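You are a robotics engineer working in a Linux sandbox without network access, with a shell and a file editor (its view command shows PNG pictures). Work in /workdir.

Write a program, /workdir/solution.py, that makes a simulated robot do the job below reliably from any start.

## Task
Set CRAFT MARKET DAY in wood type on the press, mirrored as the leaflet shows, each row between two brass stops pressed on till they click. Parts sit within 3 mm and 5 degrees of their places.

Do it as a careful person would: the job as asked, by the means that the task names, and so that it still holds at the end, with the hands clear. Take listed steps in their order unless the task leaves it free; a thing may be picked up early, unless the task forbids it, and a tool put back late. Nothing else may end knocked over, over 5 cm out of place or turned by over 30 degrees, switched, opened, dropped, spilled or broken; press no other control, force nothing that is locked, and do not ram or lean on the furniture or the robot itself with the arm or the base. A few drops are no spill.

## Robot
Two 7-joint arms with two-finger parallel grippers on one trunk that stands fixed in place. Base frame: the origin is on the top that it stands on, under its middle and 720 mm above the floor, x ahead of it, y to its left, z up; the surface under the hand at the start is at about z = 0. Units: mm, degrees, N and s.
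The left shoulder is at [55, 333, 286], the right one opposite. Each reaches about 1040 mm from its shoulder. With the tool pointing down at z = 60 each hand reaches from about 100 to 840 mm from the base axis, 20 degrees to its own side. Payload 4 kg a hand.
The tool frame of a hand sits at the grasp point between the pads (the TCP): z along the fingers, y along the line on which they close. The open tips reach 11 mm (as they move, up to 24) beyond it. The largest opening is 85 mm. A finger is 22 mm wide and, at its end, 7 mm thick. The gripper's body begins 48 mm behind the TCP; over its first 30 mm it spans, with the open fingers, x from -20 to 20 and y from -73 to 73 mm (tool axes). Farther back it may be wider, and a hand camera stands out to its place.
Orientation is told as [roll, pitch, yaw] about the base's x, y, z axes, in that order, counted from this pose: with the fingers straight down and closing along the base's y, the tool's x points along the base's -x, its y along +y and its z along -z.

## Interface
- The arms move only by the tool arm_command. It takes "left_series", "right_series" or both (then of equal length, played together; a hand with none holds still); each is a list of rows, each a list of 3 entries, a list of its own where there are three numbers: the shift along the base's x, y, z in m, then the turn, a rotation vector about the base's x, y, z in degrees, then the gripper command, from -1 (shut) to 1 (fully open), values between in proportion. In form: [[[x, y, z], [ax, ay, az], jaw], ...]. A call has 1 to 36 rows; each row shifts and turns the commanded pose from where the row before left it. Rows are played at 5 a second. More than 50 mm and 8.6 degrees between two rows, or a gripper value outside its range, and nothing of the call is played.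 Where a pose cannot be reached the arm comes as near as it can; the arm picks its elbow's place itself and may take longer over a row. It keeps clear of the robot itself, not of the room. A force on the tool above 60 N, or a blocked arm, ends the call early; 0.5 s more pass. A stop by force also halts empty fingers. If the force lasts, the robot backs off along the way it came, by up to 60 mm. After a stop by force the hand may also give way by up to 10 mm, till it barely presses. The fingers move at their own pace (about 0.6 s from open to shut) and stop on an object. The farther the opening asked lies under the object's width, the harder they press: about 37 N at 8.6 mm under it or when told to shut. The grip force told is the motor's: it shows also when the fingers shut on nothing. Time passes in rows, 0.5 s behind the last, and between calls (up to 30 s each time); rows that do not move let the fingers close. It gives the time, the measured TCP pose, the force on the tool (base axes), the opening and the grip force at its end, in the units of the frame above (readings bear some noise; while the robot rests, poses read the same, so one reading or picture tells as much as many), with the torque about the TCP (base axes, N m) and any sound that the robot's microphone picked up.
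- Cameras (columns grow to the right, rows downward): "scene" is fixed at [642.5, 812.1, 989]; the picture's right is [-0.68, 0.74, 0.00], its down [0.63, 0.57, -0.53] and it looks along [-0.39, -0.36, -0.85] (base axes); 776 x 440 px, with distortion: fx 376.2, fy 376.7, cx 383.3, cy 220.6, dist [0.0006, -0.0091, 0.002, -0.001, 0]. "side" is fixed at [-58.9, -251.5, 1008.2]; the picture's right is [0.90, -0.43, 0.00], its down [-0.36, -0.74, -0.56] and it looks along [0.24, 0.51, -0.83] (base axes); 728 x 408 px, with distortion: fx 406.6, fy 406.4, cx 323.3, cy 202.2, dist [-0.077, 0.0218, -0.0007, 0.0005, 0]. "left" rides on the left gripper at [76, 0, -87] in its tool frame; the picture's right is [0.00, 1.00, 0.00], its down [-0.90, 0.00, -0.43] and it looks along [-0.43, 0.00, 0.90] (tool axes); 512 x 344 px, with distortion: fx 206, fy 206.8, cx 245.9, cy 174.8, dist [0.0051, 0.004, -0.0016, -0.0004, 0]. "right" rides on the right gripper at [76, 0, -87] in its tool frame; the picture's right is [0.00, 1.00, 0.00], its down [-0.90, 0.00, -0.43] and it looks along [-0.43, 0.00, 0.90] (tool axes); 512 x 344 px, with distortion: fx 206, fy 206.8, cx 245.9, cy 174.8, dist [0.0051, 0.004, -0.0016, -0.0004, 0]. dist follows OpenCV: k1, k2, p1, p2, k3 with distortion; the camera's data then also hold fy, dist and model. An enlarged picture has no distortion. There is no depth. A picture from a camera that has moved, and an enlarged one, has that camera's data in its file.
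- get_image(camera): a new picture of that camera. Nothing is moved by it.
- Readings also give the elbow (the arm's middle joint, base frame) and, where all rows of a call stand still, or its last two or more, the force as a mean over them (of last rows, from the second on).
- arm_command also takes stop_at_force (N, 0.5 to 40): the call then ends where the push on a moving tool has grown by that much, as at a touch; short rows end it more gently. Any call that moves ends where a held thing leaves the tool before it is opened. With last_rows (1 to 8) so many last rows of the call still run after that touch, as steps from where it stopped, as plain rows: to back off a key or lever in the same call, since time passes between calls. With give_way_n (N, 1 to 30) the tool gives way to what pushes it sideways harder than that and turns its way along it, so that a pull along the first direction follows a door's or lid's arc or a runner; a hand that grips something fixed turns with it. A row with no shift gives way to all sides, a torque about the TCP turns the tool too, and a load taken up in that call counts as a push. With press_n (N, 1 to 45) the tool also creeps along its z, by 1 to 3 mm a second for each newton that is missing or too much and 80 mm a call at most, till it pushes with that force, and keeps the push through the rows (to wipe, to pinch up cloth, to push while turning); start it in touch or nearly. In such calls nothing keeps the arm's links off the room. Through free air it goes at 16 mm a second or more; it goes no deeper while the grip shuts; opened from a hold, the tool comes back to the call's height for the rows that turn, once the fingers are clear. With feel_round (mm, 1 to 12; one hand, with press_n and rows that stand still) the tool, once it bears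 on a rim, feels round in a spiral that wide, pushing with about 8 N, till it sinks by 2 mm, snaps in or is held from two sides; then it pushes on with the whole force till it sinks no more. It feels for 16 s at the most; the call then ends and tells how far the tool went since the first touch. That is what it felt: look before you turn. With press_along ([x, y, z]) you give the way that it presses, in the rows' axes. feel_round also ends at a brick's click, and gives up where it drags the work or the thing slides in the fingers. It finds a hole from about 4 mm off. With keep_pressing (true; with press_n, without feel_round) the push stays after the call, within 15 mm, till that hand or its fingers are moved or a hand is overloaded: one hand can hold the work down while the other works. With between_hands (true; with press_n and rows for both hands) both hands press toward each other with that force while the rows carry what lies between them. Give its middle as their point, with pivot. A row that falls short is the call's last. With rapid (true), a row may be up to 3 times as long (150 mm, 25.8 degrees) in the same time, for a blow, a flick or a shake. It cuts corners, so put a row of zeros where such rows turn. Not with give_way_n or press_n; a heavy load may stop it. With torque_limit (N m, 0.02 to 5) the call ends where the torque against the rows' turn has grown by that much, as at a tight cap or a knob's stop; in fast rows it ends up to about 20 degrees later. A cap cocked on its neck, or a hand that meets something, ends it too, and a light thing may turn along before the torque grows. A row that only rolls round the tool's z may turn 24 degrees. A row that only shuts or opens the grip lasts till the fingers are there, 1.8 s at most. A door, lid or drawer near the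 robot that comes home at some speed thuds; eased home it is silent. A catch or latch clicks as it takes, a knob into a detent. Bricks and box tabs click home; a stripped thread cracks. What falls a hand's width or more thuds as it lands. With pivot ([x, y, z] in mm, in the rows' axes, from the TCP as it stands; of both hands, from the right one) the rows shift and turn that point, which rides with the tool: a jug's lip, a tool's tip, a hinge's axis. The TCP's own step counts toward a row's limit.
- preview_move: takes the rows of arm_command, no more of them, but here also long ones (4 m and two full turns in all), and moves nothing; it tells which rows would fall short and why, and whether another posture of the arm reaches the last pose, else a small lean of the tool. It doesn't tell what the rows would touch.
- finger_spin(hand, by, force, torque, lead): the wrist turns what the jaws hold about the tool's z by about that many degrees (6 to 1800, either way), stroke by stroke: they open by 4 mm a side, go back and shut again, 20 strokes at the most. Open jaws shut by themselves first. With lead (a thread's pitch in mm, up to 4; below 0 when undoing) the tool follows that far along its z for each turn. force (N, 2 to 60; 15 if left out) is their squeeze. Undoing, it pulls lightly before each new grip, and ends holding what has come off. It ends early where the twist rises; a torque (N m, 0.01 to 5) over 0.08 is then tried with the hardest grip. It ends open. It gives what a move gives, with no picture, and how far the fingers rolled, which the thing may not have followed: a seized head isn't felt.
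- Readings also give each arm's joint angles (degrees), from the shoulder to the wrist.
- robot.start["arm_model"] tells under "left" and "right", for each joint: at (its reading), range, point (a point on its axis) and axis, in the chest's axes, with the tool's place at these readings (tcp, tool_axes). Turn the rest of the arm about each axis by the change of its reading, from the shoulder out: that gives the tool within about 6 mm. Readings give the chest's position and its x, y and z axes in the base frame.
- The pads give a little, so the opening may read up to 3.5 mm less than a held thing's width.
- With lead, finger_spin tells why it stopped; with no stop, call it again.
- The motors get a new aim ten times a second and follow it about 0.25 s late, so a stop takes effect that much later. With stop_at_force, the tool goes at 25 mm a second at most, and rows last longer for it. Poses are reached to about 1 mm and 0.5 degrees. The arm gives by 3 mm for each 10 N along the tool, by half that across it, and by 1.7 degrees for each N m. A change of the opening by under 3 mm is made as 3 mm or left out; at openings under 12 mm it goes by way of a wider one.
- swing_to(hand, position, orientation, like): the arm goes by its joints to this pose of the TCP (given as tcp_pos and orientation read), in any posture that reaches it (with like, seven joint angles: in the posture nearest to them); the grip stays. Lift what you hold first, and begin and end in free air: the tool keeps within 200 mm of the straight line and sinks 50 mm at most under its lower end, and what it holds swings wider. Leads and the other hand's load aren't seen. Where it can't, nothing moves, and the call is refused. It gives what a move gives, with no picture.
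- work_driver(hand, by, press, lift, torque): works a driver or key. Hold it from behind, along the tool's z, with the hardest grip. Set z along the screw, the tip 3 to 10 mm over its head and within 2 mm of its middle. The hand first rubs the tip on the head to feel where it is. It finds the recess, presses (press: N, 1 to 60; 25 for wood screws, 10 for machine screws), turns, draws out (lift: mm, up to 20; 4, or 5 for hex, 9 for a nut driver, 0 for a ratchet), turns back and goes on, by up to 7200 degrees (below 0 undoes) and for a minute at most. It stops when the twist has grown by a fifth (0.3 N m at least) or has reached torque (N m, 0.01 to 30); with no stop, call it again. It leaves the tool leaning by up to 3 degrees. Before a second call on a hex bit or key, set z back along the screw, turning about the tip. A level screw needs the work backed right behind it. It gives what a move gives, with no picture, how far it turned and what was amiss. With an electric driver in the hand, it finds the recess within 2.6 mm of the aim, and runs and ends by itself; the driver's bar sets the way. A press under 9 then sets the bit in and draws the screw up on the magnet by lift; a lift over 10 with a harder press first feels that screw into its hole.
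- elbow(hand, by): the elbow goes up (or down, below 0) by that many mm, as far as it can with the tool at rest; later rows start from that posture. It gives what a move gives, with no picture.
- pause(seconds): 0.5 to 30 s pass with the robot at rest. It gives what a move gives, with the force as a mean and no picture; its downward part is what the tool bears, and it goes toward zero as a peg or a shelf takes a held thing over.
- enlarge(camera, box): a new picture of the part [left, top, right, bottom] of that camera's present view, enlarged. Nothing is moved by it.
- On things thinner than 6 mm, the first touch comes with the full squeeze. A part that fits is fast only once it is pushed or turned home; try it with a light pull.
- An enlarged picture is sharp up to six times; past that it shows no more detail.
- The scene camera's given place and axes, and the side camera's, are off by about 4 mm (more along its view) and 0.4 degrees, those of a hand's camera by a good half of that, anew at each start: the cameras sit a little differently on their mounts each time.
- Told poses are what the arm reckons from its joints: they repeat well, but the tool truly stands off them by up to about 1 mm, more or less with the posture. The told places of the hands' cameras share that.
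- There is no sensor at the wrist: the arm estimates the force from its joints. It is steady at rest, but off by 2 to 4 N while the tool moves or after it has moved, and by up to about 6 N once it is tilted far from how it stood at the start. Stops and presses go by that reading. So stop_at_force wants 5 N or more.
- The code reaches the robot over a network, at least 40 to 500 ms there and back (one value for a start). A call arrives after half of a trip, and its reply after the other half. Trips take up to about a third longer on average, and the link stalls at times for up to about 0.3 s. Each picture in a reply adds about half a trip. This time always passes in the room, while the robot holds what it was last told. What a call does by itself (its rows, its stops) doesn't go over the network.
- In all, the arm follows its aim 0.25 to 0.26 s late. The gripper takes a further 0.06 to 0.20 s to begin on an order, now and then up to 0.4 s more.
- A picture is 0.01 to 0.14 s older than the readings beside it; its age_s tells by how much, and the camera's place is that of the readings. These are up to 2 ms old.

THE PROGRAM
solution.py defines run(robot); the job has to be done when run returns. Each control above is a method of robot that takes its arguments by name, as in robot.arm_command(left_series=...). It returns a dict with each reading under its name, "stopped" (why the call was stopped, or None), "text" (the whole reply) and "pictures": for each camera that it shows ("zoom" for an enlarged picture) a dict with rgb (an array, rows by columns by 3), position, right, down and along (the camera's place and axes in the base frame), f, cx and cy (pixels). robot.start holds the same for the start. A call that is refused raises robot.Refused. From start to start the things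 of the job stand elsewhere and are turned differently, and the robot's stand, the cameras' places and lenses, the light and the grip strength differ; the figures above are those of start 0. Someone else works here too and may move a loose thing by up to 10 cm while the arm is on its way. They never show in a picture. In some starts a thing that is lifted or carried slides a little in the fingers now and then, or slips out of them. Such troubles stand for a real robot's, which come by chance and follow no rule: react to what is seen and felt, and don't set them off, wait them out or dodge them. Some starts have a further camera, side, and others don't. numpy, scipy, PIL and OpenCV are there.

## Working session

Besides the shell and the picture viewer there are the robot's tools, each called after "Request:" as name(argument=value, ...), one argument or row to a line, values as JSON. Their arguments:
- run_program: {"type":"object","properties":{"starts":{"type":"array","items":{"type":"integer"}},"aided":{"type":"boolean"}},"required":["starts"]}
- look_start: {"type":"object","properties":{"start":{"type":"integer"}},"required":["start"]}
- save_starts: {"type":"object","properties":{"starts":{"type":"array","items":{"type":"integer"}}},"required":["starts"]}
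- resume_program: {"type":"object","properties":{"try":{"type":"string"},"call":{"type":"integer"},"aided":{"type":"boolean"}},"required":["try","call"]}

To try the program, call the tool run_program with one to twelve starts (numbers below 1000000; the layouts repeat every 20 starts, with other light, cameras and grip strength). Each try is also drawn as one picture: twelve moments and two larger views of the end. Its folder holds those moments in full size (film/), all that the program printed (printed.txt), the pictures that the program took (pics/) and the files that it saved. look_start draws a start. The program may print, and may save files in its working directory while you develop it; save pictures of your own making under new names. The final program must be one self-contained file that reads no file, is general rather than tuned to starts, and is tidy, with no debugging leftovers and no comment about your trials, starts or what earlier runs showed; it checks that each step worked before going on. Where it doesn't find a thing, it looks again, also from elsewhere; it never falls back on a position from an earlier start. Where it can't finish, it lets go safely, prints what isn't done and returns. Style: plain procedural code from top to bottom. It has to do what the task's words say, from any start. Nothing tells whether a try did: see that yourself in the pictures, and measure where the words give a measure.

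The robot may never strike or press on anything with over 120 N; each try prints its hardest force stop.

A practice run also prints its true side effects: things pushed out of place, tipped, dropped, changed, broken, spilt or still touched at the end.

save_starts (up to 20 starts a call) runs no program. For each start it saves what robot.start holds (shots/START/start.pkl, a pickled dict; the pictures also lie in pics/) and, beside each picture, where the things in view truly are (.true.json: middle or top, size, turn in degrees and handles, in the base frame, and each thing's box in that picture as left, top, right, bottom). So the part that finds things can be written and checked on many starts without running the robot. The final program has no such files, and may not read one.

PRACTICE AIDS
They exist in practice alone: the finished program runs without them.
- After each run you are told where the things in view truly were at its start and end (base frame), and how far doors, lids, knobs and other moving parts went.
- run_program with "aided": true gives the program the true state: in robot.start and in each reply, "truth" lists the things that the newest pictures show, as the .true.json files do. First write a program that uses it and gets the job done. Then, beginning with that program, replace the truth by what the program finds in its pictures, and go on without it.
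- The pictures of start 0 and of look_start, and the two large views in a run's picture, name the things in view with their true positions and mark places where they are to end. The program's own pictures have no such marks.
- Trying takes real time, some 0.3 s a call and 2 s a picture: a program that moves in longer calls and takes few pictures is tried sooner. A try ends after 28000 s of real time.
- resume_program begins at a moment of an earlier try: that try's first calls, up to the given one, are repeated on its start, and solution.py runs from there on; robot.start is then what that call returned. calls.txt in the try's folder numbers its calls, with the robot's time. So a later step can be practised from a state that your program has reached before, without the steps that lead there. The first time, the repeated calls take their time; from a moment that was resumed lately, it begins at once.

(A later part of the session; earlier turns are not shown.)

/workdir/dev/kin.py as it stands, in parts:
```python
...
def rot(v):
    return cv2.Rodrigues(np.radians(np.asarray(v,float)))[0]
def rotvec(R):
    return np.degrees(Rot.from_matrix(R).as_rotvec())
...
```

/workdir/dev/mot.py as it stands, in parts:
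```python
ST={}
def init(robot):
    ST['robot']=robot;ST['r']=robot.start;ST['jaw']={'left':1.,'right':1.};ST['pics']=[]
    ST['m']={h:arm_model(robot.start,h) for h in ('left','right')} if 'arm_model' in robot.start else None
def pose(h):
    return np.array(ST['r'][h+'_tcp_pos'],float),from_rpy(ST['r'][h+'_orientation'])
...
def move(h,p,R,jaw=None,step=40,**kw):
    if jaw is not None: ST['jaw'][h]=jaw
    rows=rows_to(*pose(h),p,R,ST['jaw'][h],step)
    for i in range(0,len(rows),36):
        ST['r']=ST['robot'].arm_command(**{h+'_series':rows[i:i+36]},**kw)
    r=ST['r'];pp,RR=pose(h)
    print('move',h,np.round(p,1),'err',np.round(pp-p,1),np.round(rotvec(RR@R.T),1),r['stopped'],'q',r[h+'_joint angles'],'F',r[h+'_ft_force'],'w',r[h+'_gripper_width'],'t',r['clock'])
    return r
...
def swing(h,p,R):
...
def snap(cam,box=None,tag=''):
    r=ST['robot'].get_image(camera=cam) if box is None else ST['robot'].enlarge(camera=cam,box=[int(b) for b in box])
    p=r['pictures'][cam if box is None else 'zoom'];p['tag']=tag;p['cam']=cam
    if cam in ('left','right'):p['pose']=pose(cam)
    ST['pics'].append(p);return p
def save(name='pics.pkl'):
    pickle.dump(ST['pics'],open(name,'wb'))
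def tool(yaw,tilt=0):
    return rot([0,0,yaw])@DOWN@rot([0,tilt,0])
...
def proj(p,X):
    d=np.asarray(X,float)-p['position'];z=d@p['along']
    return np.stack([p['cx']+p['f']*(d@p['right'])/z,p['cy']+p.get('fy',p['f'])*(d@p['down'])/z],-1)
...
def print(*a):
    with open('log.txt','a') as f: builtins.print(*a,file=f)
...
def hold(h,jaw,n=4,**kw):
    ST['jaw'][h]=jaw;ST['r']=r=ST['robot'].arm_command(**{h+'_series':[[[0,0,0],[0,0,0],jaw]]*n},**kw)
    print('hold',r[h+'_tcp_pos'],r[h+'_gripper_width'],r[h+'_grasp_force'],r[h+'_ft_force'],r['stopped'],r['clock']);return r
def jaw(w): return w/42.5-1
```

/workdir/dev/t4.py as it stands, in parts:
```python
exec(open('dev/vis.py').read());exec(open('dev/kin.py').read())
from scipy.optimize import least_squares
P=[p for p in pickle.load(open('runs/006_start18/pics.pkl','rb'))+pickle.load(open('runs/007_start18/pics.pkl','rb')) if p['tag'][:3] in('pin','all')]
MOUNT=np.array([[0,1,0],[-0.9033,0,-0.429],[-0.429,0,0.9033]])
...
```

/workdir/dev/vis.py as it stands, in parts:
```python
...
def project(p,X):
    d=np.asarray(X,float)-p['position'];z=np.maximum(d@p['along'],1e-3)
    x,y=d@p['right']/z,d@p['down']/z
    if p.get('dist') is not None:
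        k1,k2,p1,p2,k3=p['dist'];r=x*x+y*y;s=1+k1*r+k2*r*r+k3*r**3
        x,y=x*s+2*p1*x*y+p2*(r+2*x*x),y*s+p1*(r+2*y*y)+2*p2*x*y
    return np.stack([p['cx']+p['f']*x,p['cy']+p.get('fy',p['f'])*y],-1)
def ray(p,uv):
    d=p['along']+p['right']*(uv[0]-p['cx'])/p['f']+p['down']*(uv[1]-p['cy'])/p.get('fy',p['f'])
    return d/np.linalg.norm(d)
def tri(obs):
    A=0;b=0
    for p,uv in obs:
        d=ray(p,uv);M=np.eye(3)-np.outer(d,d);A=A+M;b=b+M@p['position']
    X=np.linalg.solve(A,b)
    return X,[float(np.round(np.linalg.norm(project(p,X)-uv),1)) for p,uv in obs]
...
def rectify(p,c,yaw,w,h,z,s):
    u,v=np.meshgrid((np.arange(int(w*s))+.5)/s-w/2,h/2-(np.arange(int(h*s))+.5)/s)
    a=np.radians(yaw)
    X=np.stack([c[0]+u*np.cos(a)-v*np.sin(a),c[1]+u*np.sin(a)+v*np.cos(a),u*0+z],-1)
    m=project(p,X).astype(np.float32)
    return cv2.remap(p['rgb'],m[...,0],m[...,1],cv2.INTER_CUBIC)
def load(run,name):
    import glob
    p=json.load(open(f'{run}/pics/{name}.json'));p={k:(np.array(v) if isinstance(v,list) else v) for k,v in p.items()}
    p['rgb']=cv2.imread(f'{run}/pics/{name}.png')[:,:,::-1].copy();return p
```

View /workdir/dev/a.png

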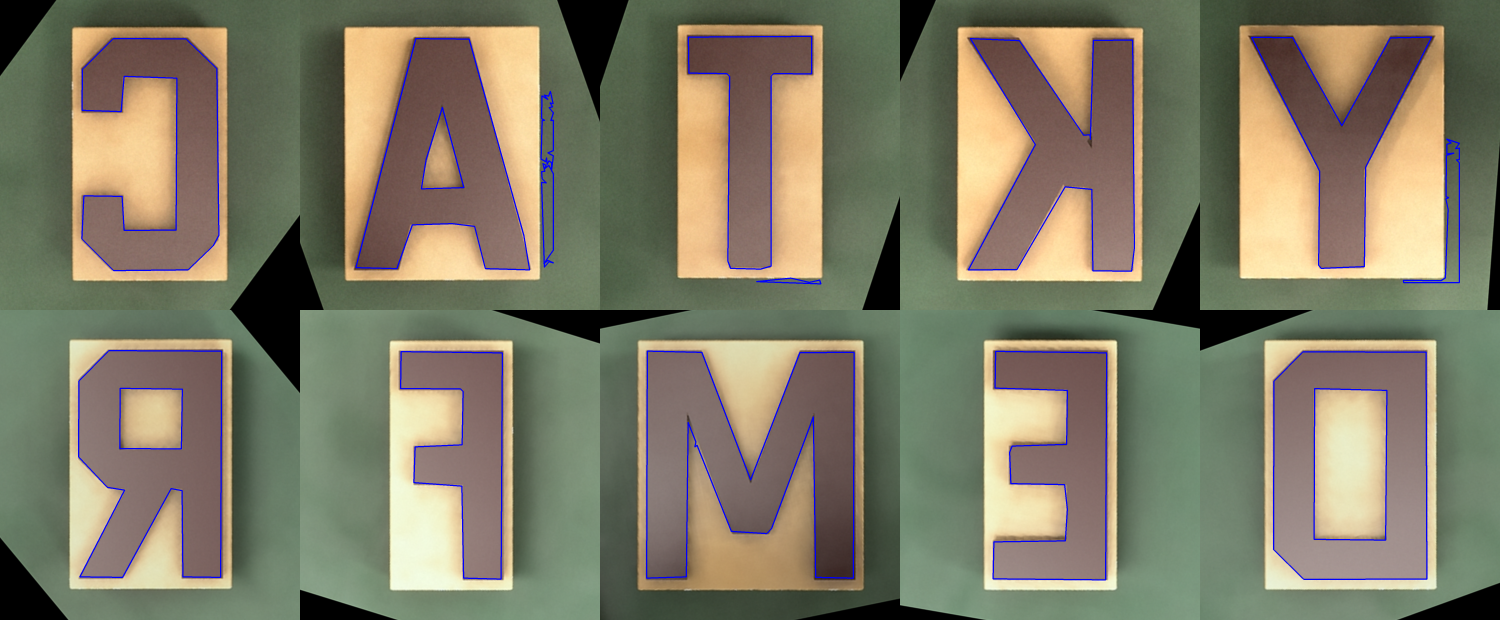

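```bash
cd /workdir; cat > dev/t6.py <<'E'
exec(open('dev/vis.py').read())
import time
def tones(rgb):
    l=np.log(np.asarray(rgb,np.float32)+12)
    return np.stack([0.35*l.mean(-1),l[...,1]-0.5*(l[...,0]+l[...,2]),0.7*(l[...,2]-l[...,0])],-1)
def plan_view(p,lo,size,z,mm):
    x,y=np.meshgrid(lo[0]+mm*np.arange(size[0]),lo[1]+mm*np.arange(size[1]))
    X=np.stack([x,y,np.full(x.shape,z)],-1);uv=project(p,X).astype(np.float32)
    h,w=p['rgb'].shape[:2];d=X-p['position']
    ok=(uv[...,0]>=0)&(uv[...,0]<=w-1)&(uv[...,1]>=0)&(uv[...,1]<=h-1)&(d@p['along']>0.5*np.linalg.norm(d,axis=-1))
    return cv2.remap(p['rgb'],uv[...,0],uv[...,1],cv2.INTER_LINEAR),ok
def template(mm):
    t=np.empty((440,440,3),np.uint8);t[:]=(75,105,75)
    def box(x0,x1,y0,y1,c):t[220+y0:220+y1,220+x0:220+x1]=c
    box(-172,172,-118,200,(45,60,90));box(-150,150,-113,112,(90,88,88))
    for s in(-158,158):box(s-7,s+7,-115,140,(200,195,190))
    for y in(-72,0,72):box(-148,148,y-4,y+4,(210,205,200))
    box(-40,40,-111,-104,(190,60,60));box(-150,150,160,200,(50,48,50))
    return t
def find_press(pics):
    mm=5;lo=(-300,-950);size=(270,380)
    T=template(mm);views=[]
    for p in pics:
        im,ok=plan_view(p,lo,(size[0]*2,size[1]*2),26,mm/2)
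        f=cv2.resize(tones(im),size,interpolation=cv2.INTER_AREA);ok=cv2.resize(ok.astype(np.float32),size)
        f=f-cv2.GaussianBlur(f*ok[...,None],(0,0),8)/(cv2.GaussianBlur(ok,(0,0),8)[...,None]+1e-3)
        views.append(np.clip(f,-.3,.3)*ok[...,None])
    V=sum(views);out=[]
    for a in range(0,360,3):
        t=cv2.warpAffine(T,cv2.getRotationMatrix2D((220,220),-a,1),(440,440),borderValue=(75,105,75))
        t=cv2.resize(tones(t),(88,88),interpolation=cv2.INTER_AREA);t=t-cv2.GaussianBlur(t,(0,0),8)
        s=cv2.matchTemplate(V,t,cv2.TM_CCORR)/(t*t).sum()
        j,i=np.unravel_index(s.argmax(),s.shape);out.append((float(s[j,i]),lo[0]+mm*(i+43.75),lo[1]+mm*(j+43.75),a))
    return sorted(out,reverse=True)
if __name__=='__main__':
  R={}
  for s in range(20):
    d=pickle.load(open(f'shots/{s}/start.pkl','rb'))['pictures'];t=time.time()
    o=find_press([d[k] for k in d]);o2=find_press([d[k] for k in d if k!='side'])
    f=lambda o:(np.array(o[0]),round([c for c in o if abs((c[3]-o[0][3]+180)%360-180)>20][0][0],2))
    print(s,*f(o),*f(o2),round(time.time()-t,1));R[s]=o[0][1:]
  pickle.dump(R,open('dev/press0.pkl','wb'))
E
python3 dev/t6.py
```

```text
0 [  1.19 288.75 348.75 270.  ] 0.52 [  0.79 288.75 348.75 270.  ] 0.34 3.1
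1 [  0.69 243.75 293.75 270.  ] 0.39 [  0.47 243.75 298.75 270.  ] 0.24 3.0
2 [  0.98 288.75 343.75 270.  ] 0.52 [  0.81 293.75 343.75 270.  ] 0.38 2.9
3 [  1.16 288.75 348.75 270.  ] 0.48 [  0.85 288.75 348.75 270.  ] 0.37 2.9
4 [  1.22 288.75 343.75 270.  ] 0.56 [  0.91 288.75 343.75 270.  ] 0.39 2.9
5 [  1.1  243.75 298.75 270.  ] 0.46 [  0.8  243.75 298.75 270.  ] 0.37 3.0
6 [   1.09  288.75 -346.25  270.  ] 0.45 [   0.83  288.75 -346.25  270.  ] 0.35 3.2
7 [  0.78 243.75 293.75 270.  ] 0.34 [  0.51 243.75 293.75 270.  ] 0.26 3.2
8 [  1.03 293.75 343.75 270.  ] 0.47 [  0.81 288.75 343.75 270.  ] 0.38 3.1
9 [  1.2  288.75 338.75 270.  ] 0.54 [  0.89 288.75 343.75 270.  ] 0.44 3.1
10 [  1.05 288.75 343.75 270.  ] 0.48 [  0.76 288.75 338.75 270.  ] 0.38 3.0
11 [  1.17 288.75 353.75 270.  ] 0.51 [  0.8  288.75 353.75 270.  ] 0.35 3.1
12 [  0.86 238.75 298.75 270.  ] 0.41 [  0.62 233.75 298.75 270.  ] 0.31 3.0
13 [  1.1  288.75 293.75 270.  ] 0.5 [  0.84 288.75 293.75 270.  ] 0.39 3.0
14 [  0.93 283.75 348.75 270.  ] 0.42 [  0.79 283.75 348.75 270.  ] 0.37 3.0
15 [  0.92 243.75 293.75 270.  ] 0.42 [  0.62 243.75 293.75 270.  ] 0.36 3.0
16 [  1.08 353.75   8.75 180.  ] 0.45 [  0.73 353.75   3.75 180.  ] 0.32 3.1
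17 [  1.12 238.75 293.75 270.  ] 0.52 [  0.77 238.75 293.75 270.  ] 0.37 3.0
18 [  1.12 348.75   8.75 180.  ] 0.53 [  0.73 348.75   8.75 180.  ] 0.34 2.9
19 [  1.   298.75 348.75 270.  ] 0.43 [  0.77 293.75 343.75 270.  ] 0.37 3.0
```

```bash
cd /workdir; cat > dev/t7.py <<'E'
exec(open('dev/vis.py').read());exec(open('dev/kin.py').read())
PR=pickle.load(open('dev/press0.pkl','rb'))
ims=[]
for s in (1,2,3,5,6,7,8,9,11,13,14,15,16,17,18,19):
    d=pickle.load(open(f'shots/{s}/start.pkl','rb'))['pictures'];x,y,a=PR[s]
    c=np.array([x,y,0])+rot([0,0,a])@[-350,200,0]
    im=rectify(d['scene'],c,a,780,400,0,0.5).copy()
    for X in range(-700,0,100):cv2.line(im,(int((X+740)/2),0),(int((X+740)/2),200),(0,0,255),1)
    for Y in range(100,400,100):cv2.line(im,(0,int((400-Y)/2)),(390,int((400-Y)/2)),(0,0,255),1)
    cv2.putText(im,str(s),(5,195),0,0.6,(255,255,0),2);ims.append(im)
A=np.vstack([np.hstack(ims[i:i+4]) for i in range(0,16,4)])
P=pickle.load(open('runs/006_start18/pics.pkl','rb'))
B=np.hstack([cv2.resize(P[i]['rgb'],(780,443)) for i in (28,30)])
cv2.imwrite('dev/a.png',np.vstack([A,B])[:,:,::-1])
for i in (28,30,27,29):print(P[i]['rgb'].shape)
E
python3 dev/t7.py
```

```text
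(443, 776, 3)
(409, 728, 3)
(443, 776, 3)
(409, 728, 3)
```

View /workdir/dev/a.png

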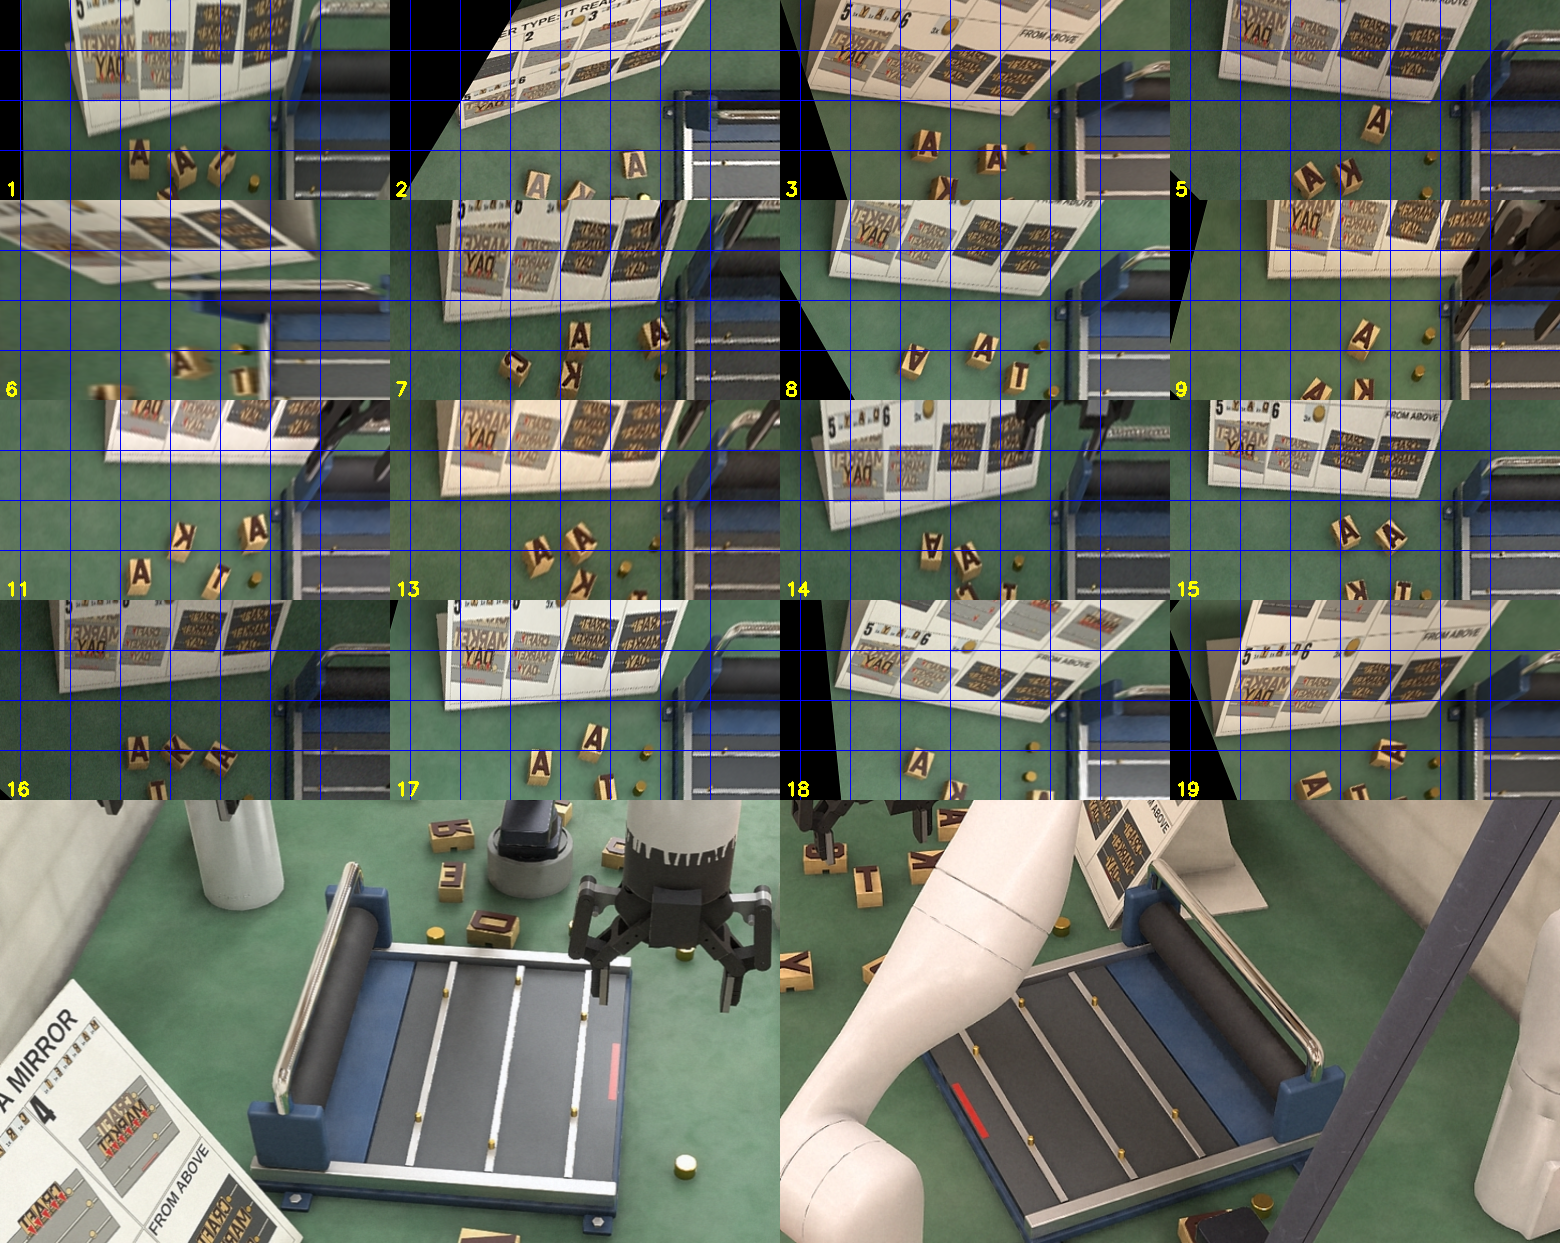

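```bash
cd /workdir; cat > dev/t8.py <<'E'
exec(open('dev/vis.py').read());exec(open('dev/kin.py').read())
P=pickle.load(open('runs/006_start18/pics.pkl','rb'))
O=np.array([350.5,9.3,0]);Rp=rot([0,0,180])
def o(i,x,y):
    h,w=P[i]['rgb'].shape[:2];ox={28:0,30:780}[i]
    return P[i],np.array([(x-ox)*w/780,(y-800)*h/443])
def L(X):return Rp.T@(X-O)
def onX(ob,X0):
    p,uv=ob;c=L(p['position']);d=Rp.T@ray(p,uv);return c+d*(X0-c[0])/d[0]
for n,ob,X in (('cheek front top',o(28,324,1107),-166),('cheek back top',o(28,250,1105),-166),('cheek front foot',o(28,329,1170),-166),('handle',o(28,284,1075),-150),('handle far',o(28,352,864),150),('rail top outer end',o(28,616,1195),-166),('rail low',o(28,616,1208),-166),('roller top',o(28,365,908),150),('roller front',o(28,378,930),150),
   ('cheek front top',o(30,1291,1097),166),('cheek back top',o(30,1343,1073),166),('handle',o(30,1315,1045),150),('rail top outer end',o(30,1033,1226),166)):
    print(n,onX(ob,X))
X,e=tri([o(28,630,958),o(30,1033,1226)]);print('rail corner',L(X),e)
X,e=tri([o(28,385,887),o(30,1291,1097)]);print('cheek corner',L(X),e)
Q=pickle.load(open('runs/007_start18/pics.pkl','rb'))
# leaflet corners and shelf from room pictures (montage cells 512x344)
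def q(i,x,y):return Q[i],np.array([x%512,y%344])
for n,obs in (('top right',[q(16,1338,843),q(17,183,1187),q(18,778,1145)]),('top left',[q(16,1484,848),q(17,269,1200),q(18,923,1155)]),('low right',[q(16,1373,689),q(17,221,1058)])):
    X,e=tri(obs);print(n,L(X),e)
for n,ob in (('shelf back low',q(18,800,1325)),('shelf front',q(18,800,1357)),('shelf b',q(17,243,1320)),('shelf f',q(17,288,1329))):
    p,uv=ob;c=L(p['position']);d=Rp.T@ray(p,uv);print(n,[c+d*(Y-c[1])/d[1] for Y in (250,300,490)])
d0=pickle.load(open('shots/0/start.pkl','rb'))['pictures']['scene']
O=np.array([289,349,0]);Rp=rot([0,0,-90])
for uv in ((0,25),(240,232),(480,440)):
    c=L(d0['position']);d=Rp.T@ray(d0,uv);print([c+d*(Y-c[1])/d[1] for Y in (250,300)])
# mast views
ims=[]
for s,k in ((1,'scene'),(5,'scene'),(10,'scene'),(18,'side'),(16,'side'),(6,'side'),(15,'scene'),(17,'scene')):
    p=pickle.load(open(f'shots/{s}/start.pkl','rb'))['pictures'][k];im=cv2.resize(p['rgb'],None,fx=3,fy=3,interpolation=cv2.INTER_CUBIC)
    def ln(a,b,c):
        u=project(p,np.array([a,b],float))*3+1;cv2.line(im,tuple(u[0].astype(int)),tuple(u[1].astype(int)),c,1,cv2.LINE_AA)
    def bx(lo,hi,c):
        for i in range(3):
            for a in (0,1):
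                for b in (0,1):
                    s_=np.array(lo,float);j,k_=(i+1)%3,(i+2)%3;s_[j]=(lo,hi)[a][j];s_[k_]=(lo,hi)[b][k_];e=s_.copy();e[i]=hi[i];ln(s_,e,c)
    for z in (0,45):
        for a in range(0,360,20):ln(rot([0,0,a])@[48,0,z],rot([0,0,a+20])@[48,0,z],(255,255,0))
    bx([-95,-25,115],[65,25,130],(0,255,255));ln([0,0,130],[-200,0,900],(255,0,255))
    u=(project(p,[0,0,130])*3).astype(int);im=cv2.copyMakeBorder(im,400,400,400,400,0)
    ims.append(im[u[1]+400-280:u[1]+400+240,u[0]+400-195:u[0]+400+195])
cv2.imwrite('dev/a.png',np.vstack([np.hstack(ims[:4]),np.hstack(ims[4:])])[:,:,::-1])
E
python3 dev/t8.py
```

```text
cheek front top [-166.    132.3   113.86]
cheek back top [-166.    196.15  109.85]
cheek front foot [-166.    137.15   33.77]
handle [-150.    167.53  132.5 ]
handle far [150.   167.91 138.43]
rail top outer end [-166.   -116.62   29.1 ]
rail low [-166.   -117.55   11.53]
roller top [150.   159.7   85.08]
roller front [150.   148.49  57.7 ]
cheek front top [166.   150.49  85.34]
cheek back top [166.   205.35  95.51]
handle [150.   179.63 126.33]
rail top outer end [ 166.   -111.54   23.16]
rail corner [ 168.87 -114.07   26.81] [1.1, 1.1]
cheek corner [174.59 143.02  95.41] [0.7, 0.6]
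top right [-199.55  300.57  266.83] [1.0, 1.0, 0.9]
top left [-611.55  355.52  268.83] [2.7, 1.8, 3.3]
low right [-291.54  275.56 -116.04] [2.4, 1.1]
shelf back low [array([-238.52,  250.  ,  673.06]), array([-248.14,  300.  ,  696.78]), array([-284.7 ,  490.  ,  786.91])]
shelf front [array([-237.49,  250.  ,  737.15]), array([-247.  ,  300.  ,  767.92]), array([-283.13,  490.  ,  884.88])]
shelf b [array([-357.67,  250.  ,  619.97]), array([-406.25,  300.  ,  651.09]), array([-590.86,  490.  ,  769.34])]
shelf f [array([-573.11,  250.  ,  717.24]), array([-647.3 ,  300.  ,  759.92]), array([-929.23,  490.  ,  922.11])]
[array([ 5109.56,   250.  , -1292.51]), array([2417.45,  300.  , -190.33])]
[array([105.53, 250.  , 195.14]), array([-169.17,  300.  ,  578.65])]
[array([-550.62,  250.  ,  383.98]), array([-508.34,  300.  ,  676.26])]
```

View /workdir/dev/a.png

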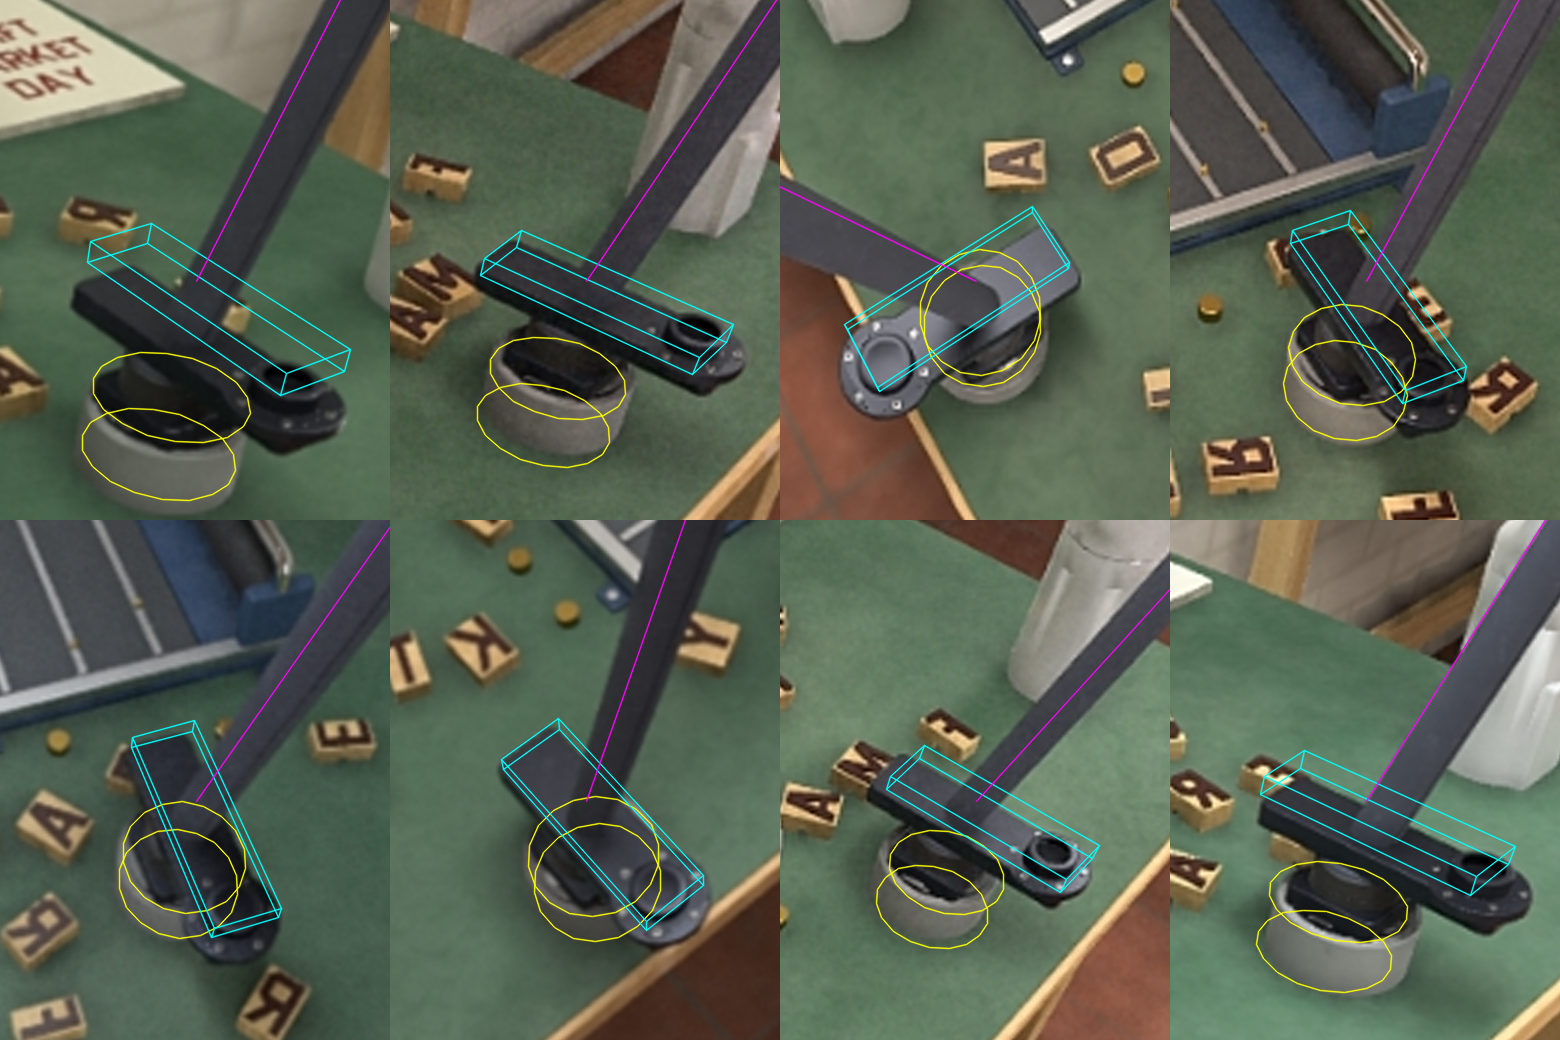

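```bash
cd /workdir; cat > dev/e5.py <<'E'
def pv(h,way,j):
    p0,R0=pose(h);rows=[]
    for p,R in way:
        rows.append([list((np.array(p)-p0)/1000),list(rotvec(R@R0.T)),j]);p0,R0=np.array(p,float),R
    t=ST['robot'].preview_move(**{h+'_series':rows})['text']
    return t.replace('hand would fall short','FS').replace('(1 is at the shoulder)','').replace('no clear posture reaches the last pose from here','NOPOST').replace('degrees about the base axes','')
def run(robot):
    init(robot)
    swing('left',[60,720,300],tool(0))
    swing('right',[260,250,150],tool(-90,20))
    for w in (85,56,20):
        hold('right',jaw(w))
        for tilt,y in ((20,352),(20,300),(40,335)):
            R=tool(-90,tilt);print('R',w,tilt,y,pv('right',[([230,y,44],R),([110,y,44],R)],jaw(w)))
    print('jaw in rows',pv('right',[([230,352,44],tool(-90,20)),([110,352,44],tool(-90,20))],1))
    for x in (200,195,190,185,180,175,170,165):
        R=tool(-90,20);print('R20',x,pv('right',[([x,352,90],R),([x,352,44],R)],jaw(20)))
    # mast
    swing('right',[250,0,150],tool(0,0));hold('right',jaw(60))
    for yaw,z,y in ((180,26,0),(90,26,0),(180,200,0),(180,350,0)):
        R=tool(yaw);print('mast',yaw,z,pv('right',[([250,y,z],tool(yaw/2)),([250,y,z],R),([0,y,z],R)],jaw(60)))
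    swing('right',[330,-330,300],tool(0))
    swing('left',[200,420,150],tool(90,45))
    for w in (56,20):
        hold('left',jaw(w))
        for tilt,y in ((45,335),(55,335),(40,366),(50,366)):
            R=tool(90,tilt);print('L',w,tilt,y,pv('left',[([230,y,44],R),([110,y,44],R)],jaw(w)))
    hold('left',jaw(56))
    move('left',[230,335,70],tool(90,50))
    p=robot.start['pictures']['side'];u,v=proj(p,[200,400,120]);snap('side',[u-90,v-50,u+90,v+50])
    p=robot.start['pictures']['scene'];u,v=proj(p,[200,400,120]);snap('scene',[u-120,v-70,u+120,v+70])
    swing('left',[330,480,200],tool(0))
    swing('right',[330,180,200],tool(90,-45))
    snap('right',[128,86,384,258])
    swing('left',[330,480,200],tool(90))
    snap('right',[128,86,384,258])
    save()
E
cat dev/vis.py dev/kin.py dev/mot.py dev/e5.py > solution.py
```

```text
(no output)
```

Request:
run_program(
  starts=[5],
)

```text
start 5: the program ran to its end; ended at 96 s after 50 calls; force stops 0; side effects: none; picture: runs/009_start5/film.png
truly, at the start (base frame, mm): wooden letter c middle [174.0, 763.0, 12.0], turned -53.0 degrees; wooden letter r middle [306.0, -113.0, 12.0], turned -40.0 degrees; wooden letter a middle [377.0, 640.0, 12.0], turned -110.0 degrees; wooden letter f middle [223.0, -198.0, 12.0], turned -73.0 degrees; wooden letter t middle [54.0, 654.0, 12.0], turned -95.0 degrees; wooden letter m middle [134.0, -60.0, 12.0], turned -101.0 degrees; wooden letter a middle [266.0, 772.0, 12.0], turned -54.0 degrees; wooden letter r middle [224.0, -109.0, 12.0], turned -111.0 degrees; wooden letter k middle [274.0, 697.0, 12.0], turned -66.0 degrees; wooden letter e middle [413.0, -5.0, 12.0], turned -80.0 degrees; wooden letter t middle [156.0, 582.0, 12.0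], turned -72.0 degrees; wooden letter d middle [247.0, 31.0, 12.0], turned -109.0 degrees; wooden letter a middle [126.0, 4.0, 12.0], turned -85.0 degrees; wooden letter y middle [17.0, 531.0, 12.0], turned -86.0 degrees; brass stop middle [144.0, 68.0, 7.0], turned -156.0 degrees; brass stop middle [211.0, 92.0, 7.0], turned -80.0 degrees
truly, at the end (base frame, mm): wooden letter c middle [174.0, 763.0, 12.0], turned -53.0 degrees; wooden letter r middle [306.0, -113.0, 12.0], turned -40.0 degrees; wooden letter a middle [377.0, 640.0, 12.0], turned -110.0 degrees; wooden letter f middle [223.0, -198.0, 12.0], turned -73.0 degrees; wooden letter t middle [54.0, 654.0, 12.0], turned -95.0 degrees; wooden letter m middle [134.0, -60.0, 12.0], turned -101.0 degrees; wooden letter a middle [266.0, 772.0, 12.0], turned -54.0 degrees; wooden letter r middle [224.0, -109.0, 12.0], turned -111.0 degrees; wooden letter k middle [274.0, 697.0, 12.0], turned -66.0 degrees; wooden letter e middle [413.0, -5.0, 12.0], turned -80.0 degrees; wooden letter t middle [156.0, 582.0, 12.0], turned -72.0 degrees; wooden letter d middle [247.0, 31.0, 12.0], turned -109.0 degrees; wooden letter a middle [126.0, 4.0, 12.0], turned -85.0 degrees; wooden letter y middle [17.0, 531.0, 12.0], turned -86.0 degrees; brass stop middle [144.0, 68.0, 7.0], turned -156.0 degrees; brass stop middle [211.0, 92.0, 7.0], turned -80.0 degrees
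```

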